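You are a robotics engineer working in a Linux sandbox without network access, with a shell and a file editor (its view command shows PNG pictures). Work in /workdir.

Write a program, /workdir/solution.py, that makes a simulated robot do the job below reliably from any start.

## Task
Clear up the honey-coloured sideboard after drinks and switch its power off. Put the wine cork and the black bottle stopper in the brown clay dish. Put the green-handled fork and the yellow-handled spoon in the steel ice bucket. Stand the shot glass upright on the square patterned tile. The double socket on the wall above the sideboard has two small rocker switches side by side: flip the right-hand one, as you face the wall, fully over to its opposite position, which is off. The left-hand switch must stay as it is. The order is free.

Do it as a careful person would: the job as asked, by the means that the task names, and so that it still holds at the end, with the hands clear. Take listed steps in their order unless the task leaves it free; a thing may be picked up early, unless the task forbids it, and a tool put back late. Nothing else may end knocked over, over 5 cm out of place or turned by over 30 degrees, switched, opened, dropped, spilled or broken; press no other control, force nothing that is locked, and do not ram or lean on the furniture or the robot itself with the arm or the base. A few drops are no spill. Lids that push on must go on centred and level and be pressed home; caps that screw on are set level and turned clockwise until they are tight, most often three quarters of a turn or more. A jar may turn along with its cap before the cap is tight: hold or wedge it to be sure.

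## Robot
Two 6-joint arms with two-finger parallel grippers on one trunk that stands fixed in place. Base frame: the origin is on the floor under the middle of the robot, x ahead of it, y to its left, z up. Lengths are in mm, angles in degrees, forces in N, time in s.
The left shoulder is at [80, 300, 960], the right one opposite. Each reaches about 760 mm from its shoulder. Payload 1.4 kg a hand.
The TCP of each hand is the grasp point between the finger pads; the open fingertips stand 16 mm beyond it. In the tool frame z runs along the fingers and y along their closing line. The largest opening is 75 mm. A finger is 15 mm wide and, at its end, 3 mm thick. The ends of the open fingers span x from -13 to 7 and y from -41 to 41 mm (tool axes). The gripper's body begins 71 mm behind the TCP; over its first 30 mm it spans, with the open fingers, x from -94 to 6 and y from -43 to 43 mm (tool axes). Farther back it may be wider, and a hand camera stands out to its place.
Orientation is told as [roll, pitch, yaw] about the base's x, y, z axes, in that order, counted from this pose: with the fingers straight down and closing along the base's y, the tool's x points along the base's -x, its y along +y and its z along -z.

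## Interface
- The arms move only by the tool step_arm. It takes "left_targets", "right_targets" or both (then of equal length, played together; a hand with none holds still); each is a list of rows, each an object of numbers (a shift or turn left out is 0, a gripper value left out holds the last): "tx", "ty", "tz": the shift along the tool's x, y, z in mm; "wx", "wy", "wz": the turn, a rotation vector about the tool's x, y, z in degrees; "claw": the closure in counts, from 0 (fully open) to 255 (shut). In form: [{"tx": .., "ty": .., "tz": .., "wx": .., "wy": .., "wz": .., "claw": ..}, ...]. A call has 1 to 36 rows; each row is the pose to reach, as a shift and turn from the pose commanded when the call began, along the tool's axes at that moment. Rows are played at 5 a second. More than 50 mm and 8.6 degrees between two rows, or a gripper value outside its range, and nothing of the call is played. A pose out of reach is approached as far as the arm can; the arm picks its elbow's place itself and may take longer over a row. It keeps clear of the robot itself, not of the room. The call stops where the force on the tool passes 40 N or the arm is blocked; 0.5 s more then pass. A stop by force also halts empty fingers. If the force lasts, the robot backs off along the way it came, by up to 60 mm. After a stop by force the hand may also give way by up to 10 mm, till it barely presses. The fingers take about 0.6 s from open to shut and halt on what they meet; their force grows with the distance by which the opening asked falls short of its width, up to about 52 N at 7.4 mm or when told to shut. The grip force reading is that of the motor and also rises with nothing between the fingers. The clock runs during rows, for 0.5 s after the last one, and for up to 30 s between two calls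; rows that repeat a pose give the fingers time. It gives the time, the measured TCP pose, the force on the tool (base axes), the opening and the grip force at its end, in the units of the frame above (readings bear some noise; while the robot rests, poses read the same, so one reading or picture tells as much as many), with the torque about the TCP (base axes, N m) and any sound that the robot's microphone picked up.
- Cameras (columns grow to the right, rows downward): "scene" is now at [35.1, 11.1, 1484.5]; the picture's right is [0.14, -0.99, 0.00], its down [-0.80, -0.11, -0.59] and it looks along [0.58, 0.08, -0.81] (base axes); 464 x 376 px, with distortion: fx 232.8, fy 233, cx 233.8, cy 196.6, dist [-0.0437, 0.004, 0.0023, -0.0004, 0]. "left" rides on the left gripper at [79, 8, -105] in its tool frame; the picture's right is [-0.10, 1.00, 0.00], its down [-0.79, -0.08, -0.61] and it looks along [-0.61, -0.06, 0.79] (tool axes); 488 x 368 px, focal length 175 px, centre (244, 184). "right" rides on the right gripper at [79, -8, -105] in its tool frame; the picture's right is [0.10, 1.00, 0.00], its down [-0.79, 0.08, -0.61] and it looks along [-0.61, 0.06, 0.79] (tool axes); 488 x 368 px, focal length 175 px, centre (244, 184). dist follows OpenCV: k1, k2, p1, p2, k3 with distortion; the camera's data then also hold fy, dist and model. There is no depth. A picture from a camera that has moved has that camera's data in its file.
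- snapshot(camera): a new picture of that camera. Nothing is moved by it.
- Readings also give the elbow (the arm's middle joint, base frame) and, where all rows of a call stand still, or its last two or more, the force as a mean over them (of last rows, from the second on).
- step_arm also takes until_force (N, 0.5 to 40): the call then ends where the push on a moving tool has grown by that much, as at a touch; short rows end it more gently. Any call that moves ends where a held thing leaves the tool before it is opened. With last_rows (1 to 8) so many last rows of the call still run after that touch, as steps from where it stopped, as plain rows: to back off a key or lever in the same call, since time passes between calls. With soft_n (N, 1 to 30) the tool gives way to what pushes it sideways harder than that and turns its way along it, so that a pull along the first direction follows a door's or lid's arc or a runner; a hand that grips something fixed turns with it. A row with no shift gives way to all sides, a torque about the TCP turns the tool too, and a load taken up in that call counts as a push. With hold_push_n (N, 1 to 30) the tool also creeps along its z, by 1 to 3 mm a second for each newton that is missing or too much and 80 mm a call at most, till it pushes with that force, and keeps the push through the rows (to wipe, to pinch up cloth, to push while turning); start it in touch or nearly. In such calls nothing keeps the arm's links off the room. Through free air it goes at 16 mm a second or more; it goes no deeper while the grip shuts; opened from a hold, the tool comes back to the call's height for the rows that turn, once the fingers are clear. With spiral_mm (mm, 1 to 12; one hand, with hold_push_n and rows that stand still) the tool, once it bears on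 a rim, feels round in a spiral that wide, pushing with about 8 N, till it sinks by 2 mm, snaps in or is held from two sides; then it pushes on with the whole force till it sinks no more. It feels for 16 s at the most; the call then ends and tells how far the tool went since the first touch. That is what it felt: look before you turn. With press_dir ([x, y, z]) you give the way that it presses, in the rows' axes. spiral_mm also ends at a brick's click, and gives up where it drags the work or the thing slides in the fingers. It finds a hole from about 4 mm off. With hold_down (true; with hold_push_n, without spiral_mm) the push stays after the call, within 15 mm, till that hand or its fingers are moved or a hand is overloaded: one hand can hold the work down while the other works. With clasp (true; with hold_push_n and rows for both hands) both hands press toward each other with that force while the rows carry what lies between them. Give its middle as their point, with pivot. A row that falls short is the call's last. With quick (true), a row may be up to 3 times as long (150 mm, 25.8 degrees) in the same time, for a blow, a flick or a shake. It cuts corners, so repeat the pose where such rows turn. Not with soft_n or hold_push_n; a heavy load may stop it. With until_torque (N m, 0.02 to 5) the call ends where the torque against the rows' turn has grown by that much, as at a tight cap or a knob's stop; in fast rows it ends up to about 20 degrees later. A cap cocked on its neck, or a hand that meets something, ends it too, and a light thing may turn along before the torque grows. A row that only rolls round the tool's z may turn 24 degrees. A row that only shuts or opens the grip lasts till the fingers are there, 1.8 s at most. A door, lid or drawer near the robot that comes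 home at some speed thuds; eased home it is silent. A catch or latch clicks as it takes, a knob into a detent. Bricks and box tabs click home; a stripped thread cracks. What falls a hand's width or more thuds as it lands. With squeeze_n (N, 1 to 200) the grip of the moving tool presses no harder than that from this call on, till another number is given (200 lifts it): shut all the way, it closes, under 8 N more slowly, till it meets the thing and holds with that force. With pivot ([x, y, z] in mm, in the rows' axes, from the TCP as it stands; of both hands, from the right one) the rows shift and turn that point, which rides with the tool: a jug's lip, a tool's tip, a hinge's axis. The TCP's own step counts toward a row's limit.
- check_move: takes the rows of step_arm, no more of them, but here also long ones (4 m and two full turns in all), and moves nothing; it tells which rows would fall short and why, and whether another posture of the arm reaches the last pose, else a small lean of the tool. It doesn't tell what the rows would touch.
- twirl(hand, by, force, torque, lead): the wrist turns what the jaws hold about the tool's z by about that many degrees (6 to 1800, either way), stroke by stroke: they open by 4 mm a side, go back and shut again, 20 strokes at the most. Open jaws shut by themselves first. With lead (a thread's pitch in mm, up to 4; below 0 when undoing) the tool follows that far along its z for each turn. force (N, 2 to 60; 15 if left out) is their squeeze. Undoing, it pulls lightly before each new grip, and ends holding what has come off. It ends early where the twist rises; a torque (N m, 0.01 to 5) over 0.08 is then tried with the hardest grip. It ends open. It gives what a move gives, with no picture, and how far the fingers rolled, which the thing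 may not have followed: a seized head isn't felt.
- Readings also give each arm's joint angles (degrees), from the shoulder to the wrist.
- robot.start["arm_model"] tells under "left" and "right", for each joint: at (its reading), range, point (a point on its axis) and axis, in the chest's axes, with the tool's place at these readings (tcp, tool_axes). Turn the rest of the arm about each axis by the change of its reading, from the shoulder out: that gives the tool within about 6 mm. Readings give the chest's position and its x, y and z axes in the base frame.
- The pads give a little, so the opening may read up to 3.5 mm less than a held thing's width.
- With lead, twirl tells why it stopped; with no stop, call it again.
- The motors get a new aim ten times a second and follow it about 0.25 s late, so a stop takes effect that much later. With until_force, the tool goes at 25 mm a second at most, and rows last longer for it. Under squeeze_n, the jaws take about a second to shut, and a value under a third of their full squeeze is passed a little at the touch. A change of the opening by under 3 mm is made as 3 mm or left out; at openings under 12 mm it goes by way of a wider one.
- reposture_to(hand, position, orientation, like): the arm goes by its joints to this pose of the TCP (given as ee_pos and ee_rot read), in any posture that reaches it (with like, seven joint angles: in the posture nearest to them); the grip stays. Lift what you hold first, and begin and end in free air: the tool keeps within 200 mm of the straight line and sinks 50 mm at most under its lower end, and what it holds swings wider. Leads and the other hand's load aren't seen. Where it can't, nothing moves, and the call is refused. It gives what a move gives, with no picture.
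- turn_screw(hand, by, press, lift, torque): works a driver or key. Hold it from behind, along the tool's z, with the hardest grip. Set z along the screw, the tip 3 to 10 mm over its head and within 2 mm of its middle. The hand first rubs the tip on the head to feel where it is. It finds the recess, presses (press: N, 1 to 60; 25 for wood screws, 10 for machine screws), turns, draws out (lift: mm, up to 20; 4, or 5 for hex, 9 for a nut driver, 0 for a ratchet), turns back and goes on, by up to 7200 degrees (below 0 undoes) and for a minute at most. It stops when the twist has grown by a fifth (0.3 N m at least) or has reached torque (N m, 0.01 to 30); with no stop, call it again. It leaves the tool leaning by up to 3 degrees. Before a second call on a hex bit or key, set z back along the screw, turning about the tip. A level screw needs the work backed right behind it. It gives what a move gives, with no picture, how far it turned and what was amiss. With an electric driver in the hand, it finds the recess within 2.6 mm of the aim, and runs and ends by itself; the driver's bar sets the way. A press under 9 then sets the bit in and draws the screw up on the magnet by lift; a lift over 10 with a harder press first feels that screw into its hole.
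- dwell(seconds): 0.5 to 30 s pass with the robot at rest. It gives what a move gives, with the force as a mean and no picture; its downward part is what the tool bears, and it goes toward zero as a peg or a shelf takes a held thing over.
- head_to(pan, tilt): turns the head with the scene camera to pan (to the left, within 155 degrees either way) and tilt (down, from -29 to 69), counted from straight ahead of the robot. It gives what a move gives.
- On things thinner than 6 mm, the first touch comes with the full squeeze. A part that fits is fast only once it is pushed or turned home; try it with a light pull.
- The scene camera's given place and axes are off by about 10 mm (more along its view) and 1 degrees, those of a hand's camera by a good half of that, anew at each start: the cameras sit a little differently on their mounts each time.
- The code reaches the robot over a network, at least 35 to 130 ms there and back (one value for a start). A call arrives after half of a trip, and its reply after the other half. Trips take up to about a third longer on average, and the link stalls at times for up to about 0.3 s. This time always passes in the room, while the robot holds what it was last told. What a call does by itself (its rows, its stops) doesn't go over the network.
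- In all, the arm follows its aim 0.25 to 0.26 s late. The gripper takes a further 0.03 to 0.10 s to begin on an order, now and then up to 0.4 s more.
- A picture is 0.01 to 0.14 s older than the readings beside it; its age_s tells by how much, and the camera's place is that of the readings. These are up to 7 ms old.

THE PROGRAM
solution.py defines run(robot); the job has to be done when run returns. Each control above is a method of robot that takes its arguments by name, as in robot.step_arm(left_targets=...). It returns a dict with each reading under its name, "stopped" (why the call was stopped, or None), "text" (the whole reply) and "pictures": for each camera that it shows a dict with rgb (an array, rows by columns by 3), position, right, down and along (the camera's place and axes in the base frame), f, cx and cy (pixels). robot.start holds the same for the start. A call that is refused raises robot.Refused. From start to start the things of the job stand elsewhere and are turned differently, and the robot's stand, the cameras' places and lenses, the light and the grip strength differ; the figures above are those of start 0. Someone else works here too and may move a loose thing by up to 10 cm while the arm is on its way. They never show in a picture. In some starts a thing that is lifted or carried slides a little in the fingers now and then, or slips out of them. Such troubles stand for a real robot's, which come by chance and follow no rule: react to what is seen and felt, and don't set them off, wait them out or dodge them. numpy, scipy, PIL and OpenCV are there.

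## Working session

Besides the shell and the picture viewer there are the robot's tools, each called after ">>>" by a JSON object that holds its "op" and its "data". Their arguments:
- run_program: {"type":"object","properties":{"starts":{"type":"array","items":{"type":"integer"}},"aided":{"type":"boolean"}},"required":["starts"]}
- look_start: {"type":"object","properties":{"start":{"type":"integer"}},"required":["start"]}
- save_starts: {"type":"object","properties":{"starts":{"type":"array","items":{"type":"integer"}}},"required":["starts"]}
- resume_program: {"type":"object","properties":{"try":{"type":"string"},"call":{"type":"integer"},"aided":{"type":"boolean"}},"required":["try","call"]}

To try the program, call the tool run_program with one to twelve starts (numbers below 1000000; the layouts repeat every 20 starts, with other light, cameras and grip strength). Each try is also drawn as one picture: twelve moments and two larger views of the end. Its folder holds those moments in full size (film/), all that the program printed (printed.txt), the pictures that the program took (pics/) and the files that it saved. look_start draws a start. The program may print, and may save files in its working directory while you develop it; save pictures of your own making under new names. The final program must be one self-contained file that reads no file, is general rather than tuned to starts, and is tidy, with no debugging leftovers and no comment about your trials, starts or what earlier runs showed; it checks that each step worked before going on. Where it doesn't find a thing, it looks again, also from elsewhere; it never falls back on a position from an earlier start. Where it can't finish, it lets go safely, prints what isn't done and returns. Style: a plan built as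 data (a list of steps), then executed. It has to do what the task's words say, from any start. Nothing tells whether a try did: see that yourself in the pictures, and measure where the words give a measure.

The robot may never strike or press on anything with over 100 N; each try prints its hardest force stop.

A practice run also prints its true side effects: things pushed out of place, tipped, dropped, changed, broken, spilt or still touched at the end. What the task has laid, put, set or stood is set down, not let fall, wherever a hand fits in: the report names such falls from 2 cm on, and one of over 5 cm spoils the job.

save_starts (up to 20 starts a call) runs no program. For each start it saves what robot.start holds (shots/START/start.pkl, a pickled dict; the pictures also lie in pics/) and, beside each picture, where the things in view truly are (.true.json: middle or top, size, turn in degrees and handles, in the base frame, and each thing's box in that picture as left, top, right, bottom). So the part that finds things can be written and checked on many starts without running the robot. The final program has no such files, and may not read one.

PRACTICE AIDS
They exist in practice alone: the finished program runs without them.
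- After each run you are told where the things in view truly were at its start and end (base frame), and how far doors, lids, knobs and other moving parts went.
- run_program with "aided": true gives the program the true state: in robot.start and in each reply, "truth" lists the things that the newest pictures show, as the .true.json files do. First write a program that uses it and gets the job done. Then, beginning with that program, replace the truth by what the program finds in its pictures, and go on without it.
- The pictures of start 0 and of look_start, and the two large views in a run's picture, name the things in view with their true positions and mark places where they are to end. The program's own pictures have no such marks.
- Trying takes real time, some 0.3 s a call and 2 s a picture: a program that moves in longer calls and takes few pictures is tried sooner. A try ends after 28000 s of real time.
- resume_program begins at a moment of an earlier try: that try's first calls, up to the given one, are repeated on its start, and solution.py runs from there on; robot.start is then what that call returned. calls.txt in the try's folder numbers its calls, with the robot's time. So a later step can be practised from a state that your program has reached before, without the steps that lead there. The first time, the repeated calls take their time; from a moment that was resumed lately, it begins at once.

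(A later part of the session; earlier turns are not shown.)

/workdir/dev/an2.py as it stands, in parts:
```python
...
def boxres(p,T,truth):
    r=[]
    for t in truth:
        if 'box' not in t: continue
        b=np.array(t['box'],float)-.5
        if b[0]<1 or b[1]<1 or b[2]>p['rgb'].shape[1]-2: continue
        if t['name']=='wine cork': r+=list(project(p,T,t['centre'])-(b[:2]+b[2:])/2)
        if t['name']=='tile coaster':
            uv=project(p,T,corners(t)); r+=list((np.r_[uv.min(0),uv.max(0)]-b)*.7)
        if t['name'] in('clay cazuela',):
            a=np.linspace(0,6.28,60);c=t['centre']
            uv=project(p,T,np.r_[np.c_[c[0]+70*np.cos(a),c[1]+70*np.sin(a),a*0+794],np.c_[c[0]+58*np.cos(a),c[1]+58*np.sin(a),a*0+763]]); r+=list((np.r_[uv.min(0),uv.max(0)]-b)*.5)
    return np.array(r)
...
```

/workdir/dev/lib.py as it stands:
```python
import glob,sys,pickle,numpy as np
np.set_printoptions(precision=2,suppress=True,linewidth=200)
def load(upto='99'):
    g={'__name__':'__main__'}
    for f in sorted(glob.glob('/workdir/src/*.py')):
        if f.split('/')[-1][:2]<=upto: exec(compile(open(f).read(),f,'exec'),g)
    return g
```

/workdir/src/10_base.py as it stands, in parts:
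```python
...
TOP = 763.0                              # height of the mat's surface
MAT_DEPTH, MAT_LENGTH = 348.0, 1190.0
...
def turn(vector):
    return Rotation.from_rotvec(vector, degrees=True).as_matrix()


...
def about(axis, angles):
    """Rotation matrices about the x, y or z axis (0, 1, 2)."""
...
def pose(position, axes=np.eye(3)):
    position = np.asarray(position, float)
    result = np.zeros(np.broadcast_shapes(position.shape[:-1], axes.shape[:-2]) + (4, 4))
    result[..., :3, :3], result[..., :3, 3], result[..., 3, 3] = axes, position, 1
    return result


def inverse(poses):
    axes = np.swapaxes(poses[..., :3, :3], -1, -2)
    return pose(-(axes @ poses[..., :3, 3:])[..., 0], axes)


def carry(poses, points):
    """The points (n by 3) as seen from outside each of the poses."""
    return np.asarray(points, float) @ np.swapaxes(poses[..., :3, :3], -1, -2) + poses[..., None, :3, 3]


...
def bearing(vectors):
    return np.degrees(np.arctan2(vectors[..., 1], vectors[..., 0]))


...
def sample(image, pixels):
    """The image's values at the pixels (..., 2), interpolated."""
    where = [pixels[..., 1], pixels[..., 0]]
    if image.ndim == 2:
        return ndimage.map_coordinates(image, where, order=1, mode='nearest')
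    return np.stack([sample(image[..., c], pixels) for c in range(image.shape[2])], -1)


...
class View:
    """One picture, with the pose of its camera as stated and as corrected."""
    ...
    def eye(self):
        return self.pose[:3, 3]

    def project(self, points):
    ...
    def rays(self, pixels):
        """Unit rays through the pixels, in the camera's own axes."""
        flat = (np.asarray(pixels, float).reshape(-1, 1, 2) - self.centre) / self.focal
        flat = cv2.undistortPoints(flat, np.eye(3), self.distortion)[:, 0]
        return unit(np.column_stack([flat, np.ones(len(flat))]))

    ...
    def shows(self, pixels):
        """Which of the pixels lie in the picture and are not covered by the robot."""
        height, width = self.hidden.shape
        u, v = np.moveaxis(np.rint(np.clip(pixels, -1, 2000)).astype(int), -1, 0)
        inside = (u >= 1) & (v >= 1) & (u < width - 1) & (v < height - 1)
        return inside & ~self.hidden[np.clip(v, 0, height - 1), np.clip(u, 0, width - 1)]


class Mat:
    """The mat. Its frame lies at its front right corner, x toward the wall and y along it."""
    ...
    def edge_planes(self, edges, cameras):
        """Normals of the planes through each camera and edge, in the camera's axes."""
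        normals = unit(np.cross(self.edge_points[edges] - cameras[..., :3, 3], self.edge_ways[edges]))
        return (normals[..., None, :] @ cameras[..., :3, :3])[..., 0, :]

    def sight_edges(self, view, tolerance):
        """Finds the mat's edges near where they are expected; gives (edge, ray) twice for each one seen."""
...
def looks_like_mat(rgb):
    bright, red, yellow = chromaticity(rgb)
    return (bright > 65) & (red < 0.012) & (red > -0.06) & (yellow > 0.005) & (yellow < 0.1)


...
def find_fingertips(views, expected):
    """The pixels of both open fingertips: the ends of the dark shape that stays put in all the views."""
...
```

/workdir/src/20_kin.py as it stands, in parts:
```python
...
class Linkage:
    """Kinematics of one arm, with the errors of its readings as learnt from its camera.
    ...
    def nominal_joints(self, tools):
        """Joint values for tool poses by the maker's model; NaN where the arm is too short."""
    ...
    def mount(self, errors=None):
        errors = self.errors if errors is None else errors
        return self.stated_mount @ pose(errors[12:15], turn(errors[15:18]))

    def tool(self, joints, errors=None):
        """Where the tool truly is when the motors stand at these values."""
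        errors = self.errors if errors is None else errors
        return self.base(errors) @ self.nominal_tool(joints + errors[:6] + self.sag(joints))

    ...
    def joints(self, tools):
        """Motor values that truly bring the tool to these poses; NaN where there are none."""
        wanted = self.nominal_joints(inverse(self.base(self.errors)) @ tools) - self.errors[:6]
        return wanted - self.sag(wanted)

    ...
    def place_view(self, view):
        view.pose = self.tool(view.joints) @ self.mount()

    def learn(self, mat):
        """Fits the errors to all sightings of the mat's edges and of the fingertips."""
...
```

View /workdir/view/a.png

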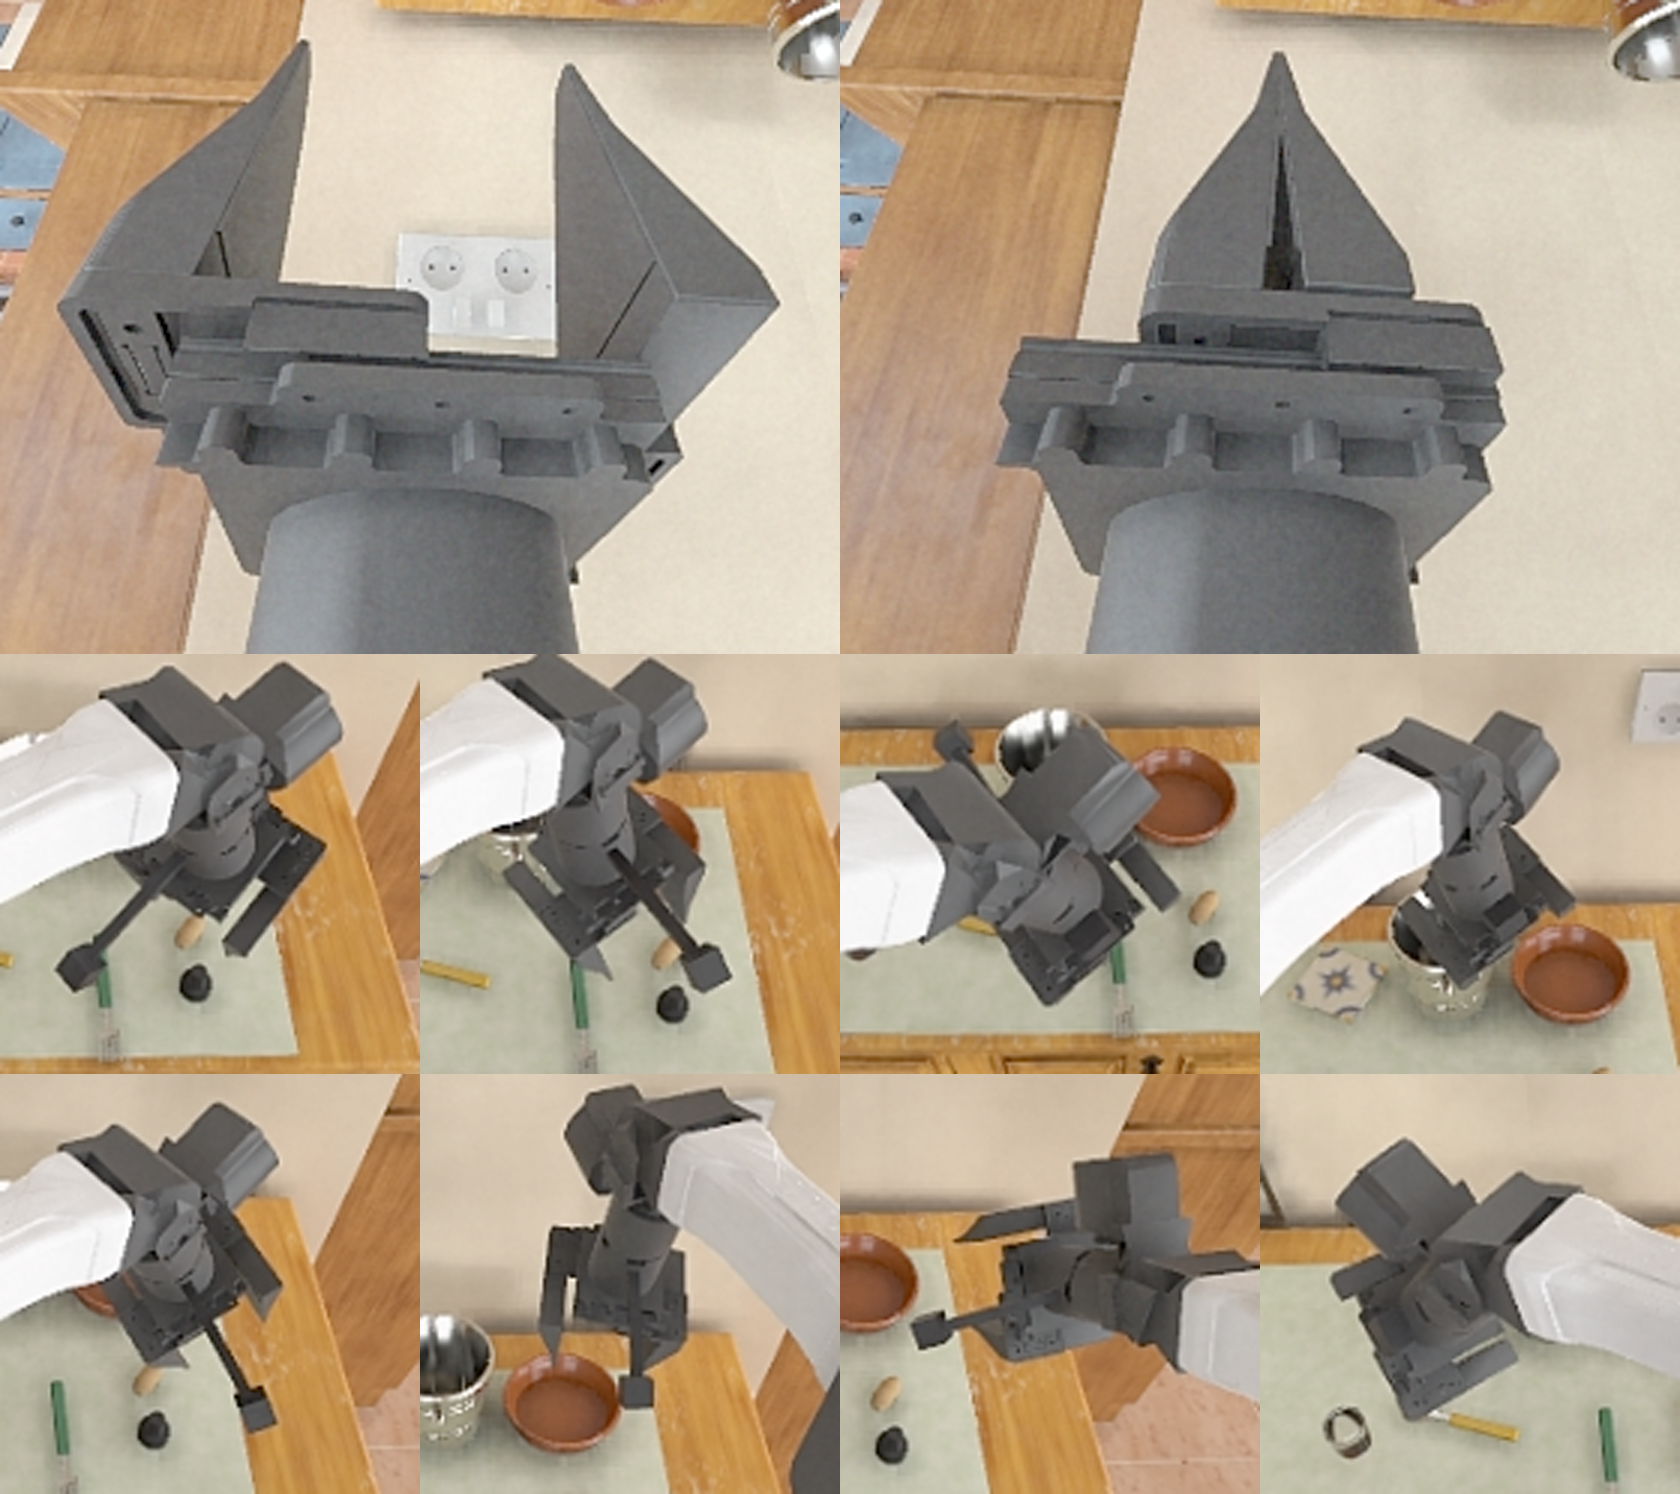

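```bash
cd /workdir; grep -n "FLEX\|BASE_SAG\|SPREAD =" src/20_kin.py; cat > dev/mkviews.py <<'E'
# calibrated views from exp1 runs -> dev/views1.pkl : list of (run, cam, pic, pose, things)
from lib import *
G=load('20');globals().update({k:v for k,v in G.items() if not k.startswith('__')})
out=[]
for r in (1,4,9,13):
    L=pickle.load(open(f'/workdir/runs/003_start{r}/log.pkl','rb'))
    th={t['name']:t for t in L['start']['truth']}
    m=th['green table protector']['centre'];mat=Mat([m[0]-174,m[1]-595],0)
    for s in('left','right'):
        k=Linkage(L['start'],s);V=[];d=0;last=None
        for e in L['log']:
            if e['cam']==s:
                v=View(e['pic']);v.joints=k.nominal_joints(v.stated@inverse(k.stated_mount));v.e=e
                if last is not None and abs(v.joints[0]-last)>.5: d=np.sign(v.joints[0]-last)
                last=v.joints[0];v.joints[0]-=.14*d;V.append(v)
        exp=V[0].project(carry(V[0].stated@inverse(k.stated_mount),k.SIGHTED_TIPS))
        k.tips=V[0].rays(find_fingertips(V[1:8],exp))
        full=None
        for n in (24,8,6):
            k.errors=k.errors*0
            for tol in (9,2):
                k.sightings=[]
                for v in V[:n]:
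                    k.place_view(v);k.sightings+=[(v.joints,e,d) for e,d in mat.sight_edges(v,tol)]
                res=k.learn(mat)
            T=k.tool(np.array([v.joints for v in V]))
            if full is None:
                full=T
                for v in V: k.place_view(v);out.append((r,s,v.e['pic'],v.pose,th,k.mount(),v.e['r'][s+'_opening']))
                print(r,s,'res',np.median(res).round(2),np.percentile(res,90).round(2),end=' ')
            else: print('| n',n,'max tcp diff',np.abs(T-full)[:,:3,3].max(0).round(1),end=' ')
        print()
pickle.dump(out,open('/workdir/dev/views1.pkl','wb'))
E
cd dev; python3 mkviews.py; cat > crops.py <<'E'
from lib import *
G=load('20');globals().update({k:v for k,v in G.items() if not k.startswith('__')})
VS=pickle.load(open('views1.pkl','rb'));rows=[]
for n in ('bottle stopper','wine cork','shot glass','ice bucket','tapas fork','coffee spoon'):
    C=[]
    for r,s,pic,T,th,M,o in VS:
        v=View(pic);v.pose=T;c=np.array(th[n]['centre']);u,w=v.project(c);z=(c-v.eye)@T[:3,2]
        h=int(175*max(th[n]['size'])*.75/max(z,1))+3
        if z>50 and h<u<488-h and h<w and (w+h<175 or (w+h<368 and (u+h<140 or u-h>350))): C.append((h,int(u),int(w),pic['rgb']))
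    C.sort(key=lambda c:-c[0])
    ims=[cv2.resize((255*(im[w-h:w+h,u-h:u+h,::-1]/255.)**.8).astype(np.uint8),(220,220),interpolation=cv2.INTER_CUBIC) for h,u,w,im in (C[:12:2]+C)[:6]]
    rows.append(np.hstack(ims))
cv2.imwrite('/workdir/view/things.png',np.vstack(rows))
E
python3 crops.py && echo written
```

```text
13:    FLEX = np.array([0, 0.06, 0.04, 0.29, 0.1, 0])        # degrees per N m
14:    BASE_SAG = np.array([0, -0.76, 0])
16:    SPREAD = np.array([0.3, 0.3, 0.3, 3, 2.5, 3.5, 20, 15, 3, 0.25, 0.25, 0.8, 4, 4, 10, 0.5, 0.5, 0.5])
81:        return self.gravity(joints) * self.FLEX
84:        return pose(self.shoulder + errors[6:9], turn(errors[9:12] + self.BASE_SAG)) @ pose(-self.shoulder)
1 left res 0.42 0.93 | n 8 max tcp diff [0.9 0.6 0.5] | n 6 max tcp diff [1.9 3.1 1.3] 
1 right res 0.53 1.49 | n 8 max tcp diff [0.7 0.7 1.6] | n 6 max tcp diff [1.1 1.1 1.1] 
4 left res 0.39 1.02 | n 8 max tcp diff [0.3 0.8 0.5] | n 6 max tcp diff [0.9 1.  1.7] 
4 right res 0.39 1.12 | n 8 max tcp diff [0.8 0.8 0.9] | n 6 max tcp diff [0.4 0.6 0.8] 
9 left res 0.3 1.05 | n 8 max tcp diff [1.2 0.7 0.6] | n 6 max tcp diff [1.7 1.1 0.9] 
9 right res 0.72 3.68 | n 8 max tcp diff [2.2 1.9 1. ] | n 6 max tcp diff [0.6 0.9 1.3] 
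13 left res 0.32 0.99 | n 8 max tcp diff [0.6 1.1 0.3] | n 6 max tcp diff [0.8 1.  1.4] 
13 right res 0.44 1.35 | n 8 max tcp diff [0.7 0.4 0.5] | n 6 max tcp diff [0.6 0.3 0.4] 
written
```

View /workdir/view/things.png

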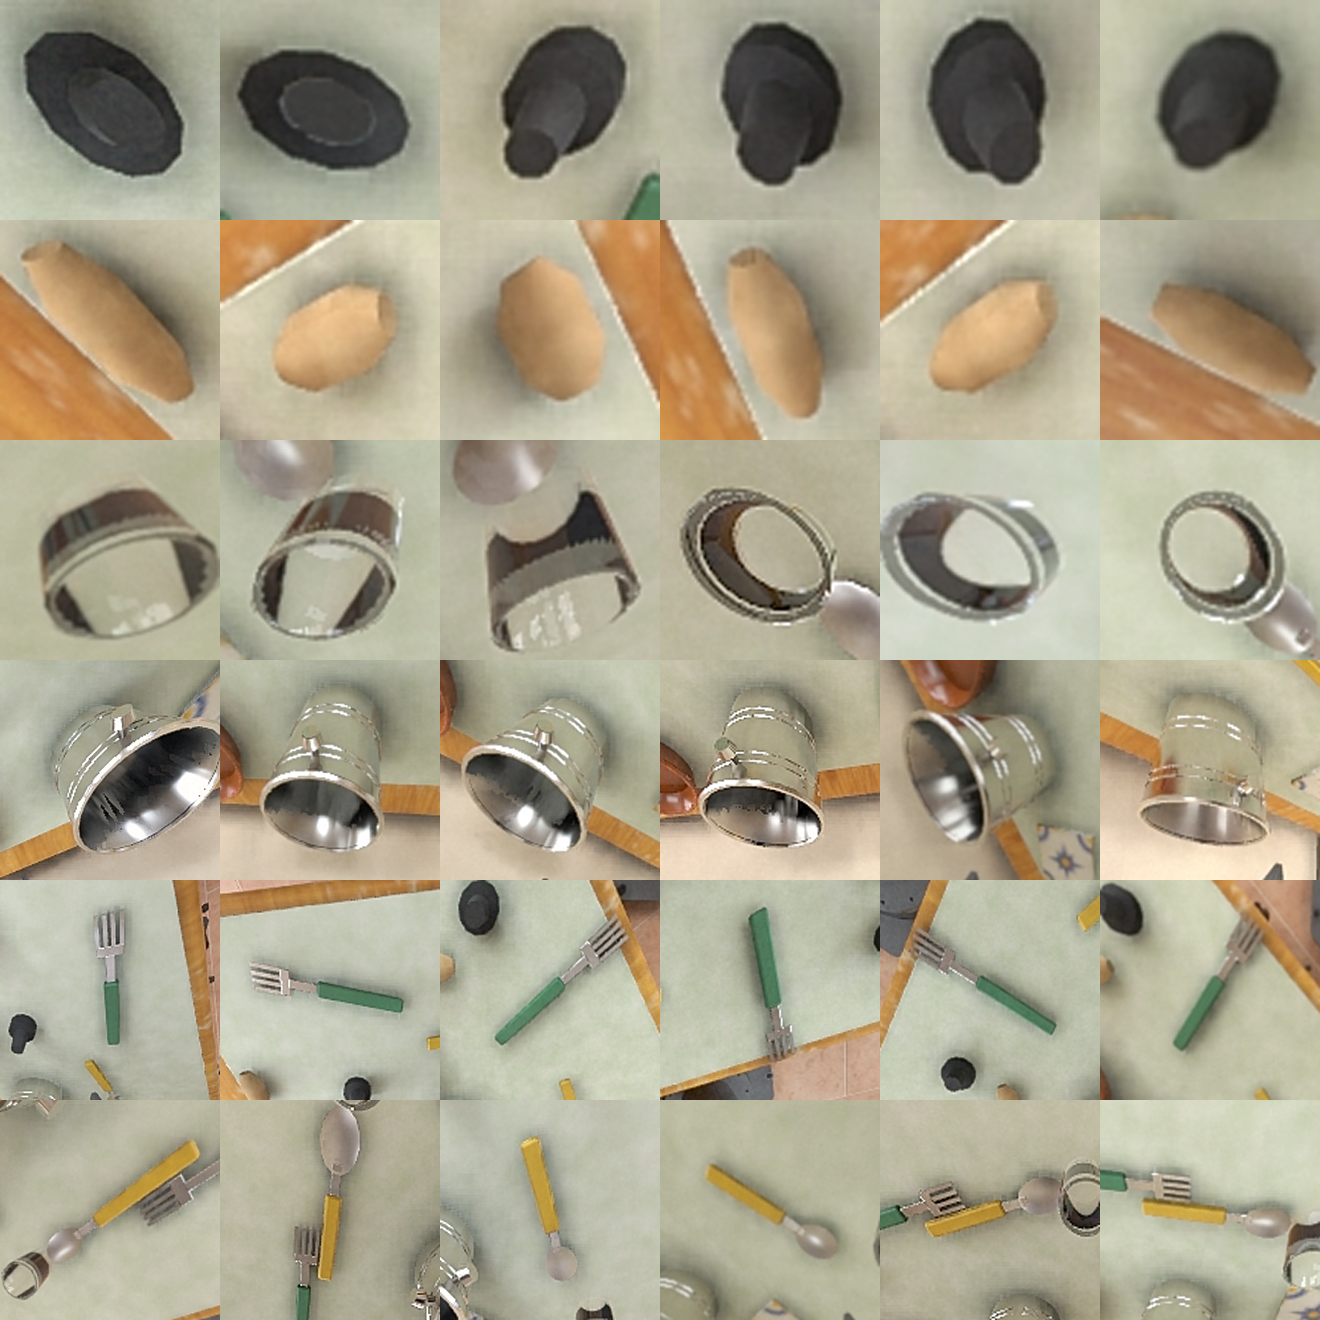

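```bash
cd /workdir/dev; cat > shapes.py <<'E'
from lib import *
G=load('20');globals().update({k:v for k,v in G.items() if not k.startswith('__')})
VS=pickle.load(open('views1.pkl','rb'))
def usable(px): return (px[...,0]>2)&(px[...,0]<485)&(px[...,1]>2)&((px[...,1]<155)|((px[...,1]<365)&((px[...,0]<70)|(px[...,0]>420))))
def section(n,pts,rot):
    acc=[]
    for r,s,pic,T,th,M,o in VS:
        v=View(pic);v.pose=T;t=th[n];c=np.array(t['centre']);c[2]=TOP
        for a in rot:
            P=pts@about(2,t['yaw']+a).T+c;px=v.project(P)
            if usable(px).mean()>.97 and np.linalg.norm(c-v.eye)<480:
                m=np.median(v.rgb[looks_like_mat(v.rgb)],0);acc.append(sample(v.rgb,px)/m*150)
    return np.array(acc)
def show(im,k,step):
    im=cv2.resize(np.clip(im[...,::-1],0,255).astype(np.uint8),None,fx=k,fy=k,interpolation=cv2.INTER_LINEAR)
    for g in range(0,max(im.shape),step*k): im[g:g+1,::3]=(0,0,255);im[::3,g:g+1]=(0,0,255)
    return im
def vert(n,R,H,rot,q):
    x,z=np.meshgrid(np.arange(-R,R)+.5,np.arange(H,-10,-1)-.5);A=section(n,np.dstack([x,0*x,z]),rot)
    return np.percentile(A,q,axis=0) if q else A.mean(0)
def flat(n,X,Y,z):
    x,y=np.meshgrid(np.arange(-X,X)+.5,np.arange(-Y,Y)+.5);return np.median(section(n,np.dstack([x,y,0*x+z]),[0]),0)
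can=np.zeros((1000,1500,3),np.uint8)
def put(im,x,y): can[y:y+im.shape[0],x:x+im.shape[1]]=im
R4=[0,45,90,135,180,225,270,315]
put(show(vert('bottle stopper',30,50,R4,92),6,10),0,0)
put(show(vert('wine cork',30,30,[0,180],10),6,10),370,0)
put(show(vert('shot glass',30,70,R4,0),5,10),740,0)
put(show(vert('ice bucket',70,130,R4,0),3,10),1060,0)
put(show(flat('tapas fork',80,20,6),5,10),0,420);put(show(flat('coffee spoon',80,20,6),5,10),0,630)
put(show(flat('tile coaster',50,50,8),3,10),820,440)
put(show(vert('clay cazuela',80,40,R4,0),3,10),0,840)
put(show(flat('clay cazuela',80,80,5),2,10),1140,440)
cv2.imwrite('/workdir/view/shapes.png',can)
E
python3 shapes.py && echo written
```

```text
written
```

View /workdir/view/shapes.png

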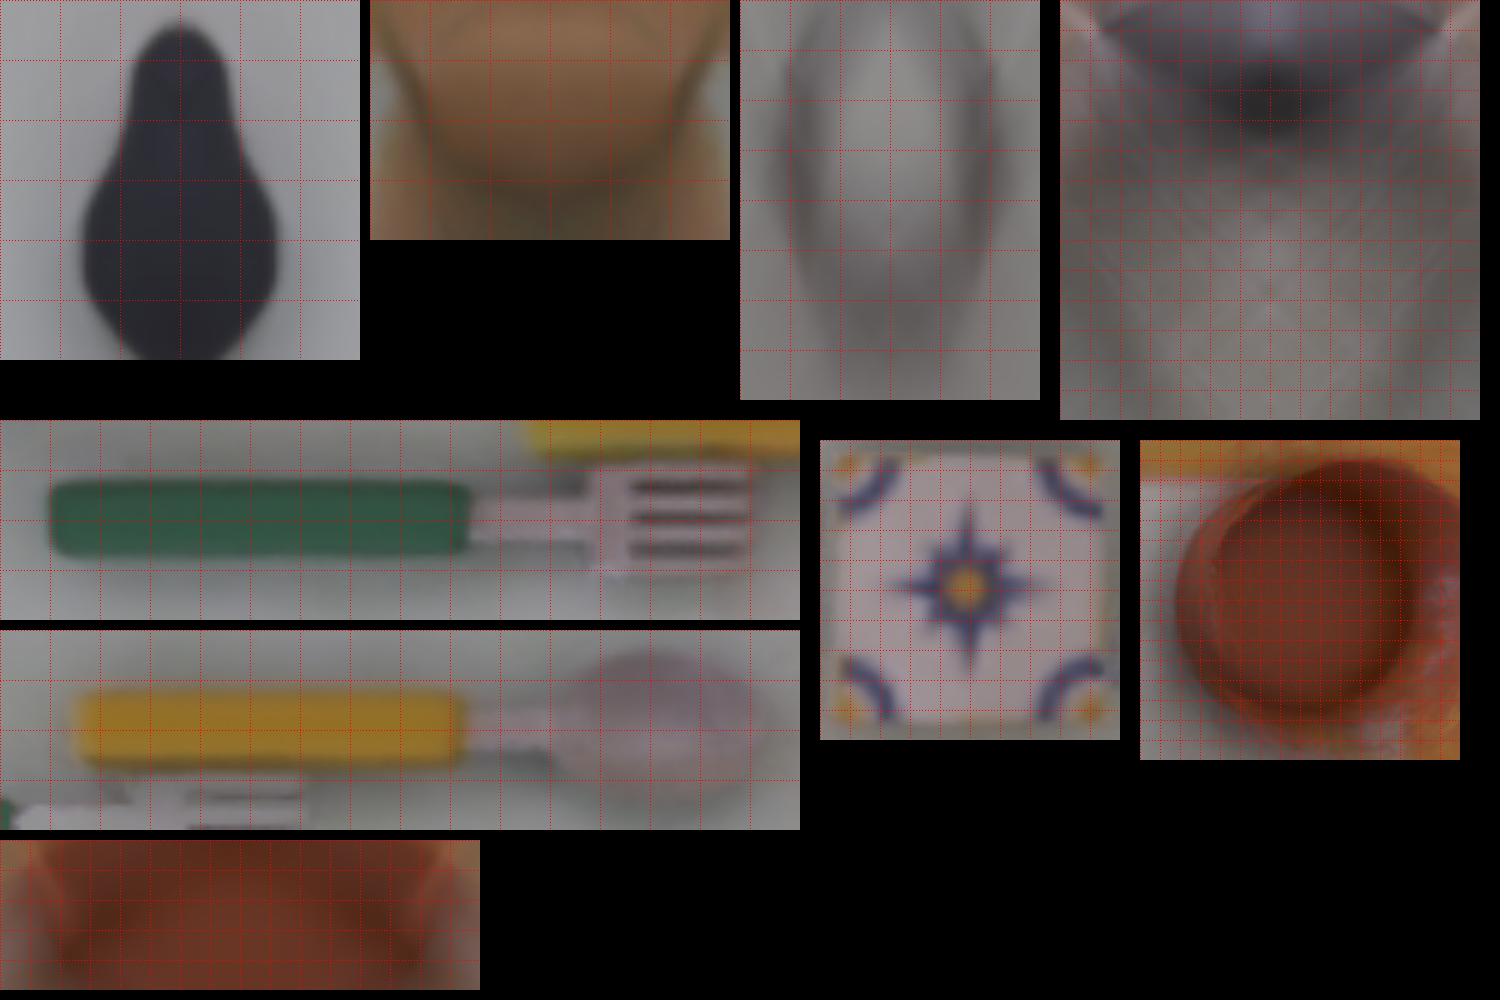

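```bash
cd /workdir
cat >> src/10_base.py <<'E'


def find_mat(view):
    """The mat as the head camera sees it, from the outline of its colour and then from its edges."""
    step = 4.0
    x, y = np.meshgrid(np.arange(150, 1000, step), np.arange(-800, 1000, step), indexing='ij')
    pixels = view.project(np.dstack([x, y, np.full_like(x, TOP)]))
    green = looks_like_mat(sample(cv2.GaussianBlur(view.rgb, (0, 0), 1), pixels)) & view.shows(pixels)
    labels, count = ndimage.label(ndimage.binary_opening(green, iterations=4))
    if not count:
        return None
    patch = labels == np.bincount(labels[labels > 0]).argmax()
    if patch.sum() * step ** 2 < 0.15 * MAT_DEPTH * MAT_LENGTH:
        return None
    points = np.column_stack([x[patch], y[patch], np.zeros(patch.sum())])
    yaws = np.arange(-30, 30.1, 0.5)
    limits = np.percentile(points @ about(2, yaws), [0.5, 99.5], axis=1)
    best = np.argmin(limits[1, :, 0] - limits[0, :, 0])
    guess = np.r_[(about(2, yaws[best]) @ limits[0, best])[:2], yaws[best]]
    for tolerance in (4, 2):
        sightings = Mat(guess[:2], guess[2]).sight_edges(view, tolerance)
        if len(sightings) < 6:
            return None
        edges, rays = (np.array(column) for column in zip(*sightings))
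        guess = least_squares(lambda g: np.sum(Mat(g[:2], g[2]).edge_planes(edges, view.pose) * rays, 1) * 500, guess).x
    return Mat(guess[:2], guess[2])


def head_correction(views, mat):
    """How the head camera truly sits on its mount, from the mat's edges in the views."""
    spread = np.array([10, 10, 14, 1, 1, 1])
    sightings = [(view.stated, edge, ray) for view in views for edge, ray in mat.sight_edges(view, 3)]
    if not sightings:
        return np.eye(4)
    stated, edges, rays = (np.array(column) for column in zip(*sightings))

    def correction(scaled):
        return pose((scaled * spread)[:3], turn((scaled * spread)[3:]))

    def misfit(scaled):
        return np.r_[np.sum(mat.edge_planes(edges, stated @ correction(scaled)) * rays, 1) / 0.0007, scaled]

    return correction(least_squares(misfit, np.zeros(6), loss='soft_l1', f_scale=2).x)
E
cd dev; cat > colours.py <<'E'
from lib import *
import json
G=load('20');globals().update({k:v for k,v in G.items() if not k.startswith('__')})
VS=pickle.load(open('views1.pkl','rb'));SV=[]
for s in range(20):
    st=pickle.load(open(f'../shots/{s}/start.pkl','rb'));th={}
    for c in('scene','left','right'):
        for t in json.load(open(f'../shots/{s}/pics/000_{c}.true.json'))['things']: th[t['name']]=t
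    th.setdefault('green table protector',{'centre':[476,729,761]})
    m=th['green table protector']['centre'];mat=Mat([m[0]-174,m[1]-595],0);v=View(st['pictures']['scene'])
    f=find_mat(v);print(s,None if f is None else np.r_[(f.frame-mat.frame)[:2,3],bearing(f.inward)].round(1),end='; ')
    v.pose=v.stated@head_correction([v],mat);SV.append((s,'scene',st['pictures']['scene'],v.pose,th,None,None))
pickle.dump(SV,open('views0.pkl','wb'));print()
P={'bottle stopper':[[0,0,12]],'wine cork':[[0,0,12],[8,0,12],[-8,0,12]],'tapas fork':[[-50,0,6],[-10,0,6]],'coffee spoon':[[-45,0,6],[-10,0,6]],'clay cazuela':[[0,0,25],[40,0,25],[-40,0,25],[0,40,25],[0,-40,25]],'tile coaster':[[25,20,8],[-20,25,8]],'tile coaster ':[[11,0,8],[0,11,8],[-11,0,8]],'coffee spoon ':[[48,0,4]],'tapas fork ':[[42,0,4],[26,0,4]],'ice bucket':[[0,0,117],[30,0,117],[0,30,117],[-30,0,117],[0,-30,117]],'green table protector':[[-182,-500,-3],[185,-300,-3],[0,-605,-3]],'green table protector ':[[-150,-200,0],[-160,-400,0],[100,-50,0]]}
for cam,S in(('scene',SV),('hand',VS)):
  for n,pts in P.items():
    A=[]
    for r,s,pic,T,th,M,o in S:
        v=View(pic);v.pose=T;t=th[n.strip()];c=np.array(t['centre'],float);c[2]=TOP
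        px=v.project(np.array(pts)@about(2,t.get('yaw',0)).T+c);ok=v.shows(px)&((px[:,1]<155) if cam=='hand' else (r not in(7,)))
        sm=cv2.GaussianBlur(v.rgb,(0,0),.6);w=np.median(sm[looks_like_mat(sm)],0);l=np.log((sample(sm,px[ok])+4)/(w+4))
        A+=list(np.c_[l.mean(1),l[:,0]-l[:,1],l[:,1]-l[:,2]])
    print(cam,n.ljust(23),*[np.percentile(np.array(A)[:,i],[5,50,95]) for i in range(3)])
E
python3 colours.py
```

```text
0 None; 1 None; 2 [-6.2  7.1 -0. ]; 3 None; 4 None; 5 None; 6 None; 7 None; 8 None; 9 [-13.4  13.3   1.7]; 10 [ 31.3 -21.6  -0.2]; 11 None; 12 [-18.4  18.9   0.7]; 13 [-3.4 12.3  0.5]; 14 [ 6.2 -6.9  0.3]; 15 [-5.7  9.8 -0. ]; 16 [ 12.6 -12.1  -0. ]; 17 None; 18 [-24.2 -11.7  -1. ]; 19 [-7.4  5.4  0.1]; 
scene bottle stopper          [-1.76 -1.48 -0.24] [-0.05  0.01  0.07] [-0.16 -0.12  0.05]
scene wine cork               [-0.54 -0.36  0.1 ] [0.14 0.24 0.28] [0.12 0.24 0.29]
scene tapas fork              [-1.   -0.81 -0.14] [-0.45 -0.36 -0.02] [0.09 0.18 0.23]
scene coffee spoon            [-0.66 -0.47 -0.05] [0.15 0.24 0.26] [0.34 0.66 0.79]
scene clay cazuela            [-1.45 -1.09 -0.8 ] [0.55 0.65 0.8 ] [0.2  0.37 0.7 ]
scene tile coaster            [-0.96 -0.09  0.1 ] [-0.01  0.07  0.14] [-0.09 -0.04  0.02]
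scene tile coaster            [-0.72 -0.56 -0.12] [0.03 0.09 0.2 ] [-0.17 -0.09  0.03]
scene coffee spoon            [-0.49 -0.16  0.06] [0.03 0.08 0.14] [-0.1  -0.06  0.04]
scene tapas fork              [-0.66 -0.43 -0.04] [-0.03  0.05  0.1 ] [-0.1  -0.    0.07]
scene ice bucket              [-1.9  -1.02  0.23] [-0.07  0.01  0.1 ] [-0.17 -0.09  0.04]
scene green table protector   [-2.21 -0.52 -0.23] [-0.01  0.37  0.47] [-0.09  0.51  0.66]
scene green table protector   [-0.92 -0.01  0.14] [-0.03 -0.    0.07] [-0.16 -0.    0.06]
hand bottle stopper          [-1.89 -1.51 -1.12] [-0.03  0.01  0.06] [-0.18 -0.14 -0.04]
hand wine cork               [-0.69 -0.39 -0.07] [0.21 0.26 0.32] [0.2  0.26 0.34]
hand tapas fork              [-0.87 -0.79 -0.56] [-0.52 -0.48 -0.33] [0.1  0.2  0.24]
hand coffee spoon            [-0.61 -0.52 -0.42] [0.25 0.27 0.29] [0.79 1.   1.12]
hand clay cazuela            [-1.69 -1.   -0.67] [0.42 0.63 0.85] [0.02 0.33 0.94]
hand tile coaster            [-0.36 -0.03  0.12] [0.03 0.08 0.09] [-0.08 -0.02  0.03]
hand tile coaster            [-0.77 -0.63 -0.41] [-0.04  0.04  0.14] [-0.38 -0.23  0.  ]
hand coffee spoon            [-0.49 -0.26  0.08] [0.04 0.1  0.13] [-0.11 -0.04  0.01]
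hand tapas fork              [-0.5  -0.22  0.26] [0.03 0.08 0.15] [-0.13 -0.05  0.02]
hand ice bucket              [-2.19 -0.82  0.36] [-0.02  0.04  0.16] [-0.16 -0.08  0.05]
hand green table protector   [-0.98 -0.49 -0.21] [0.02 0.38 0.54] [-0.06  0.53  0.74]
hand green table protector   [-0.58 -0.01  0.07] [-0.01  0.    0.09] [-0.04  0.    0.05]
```

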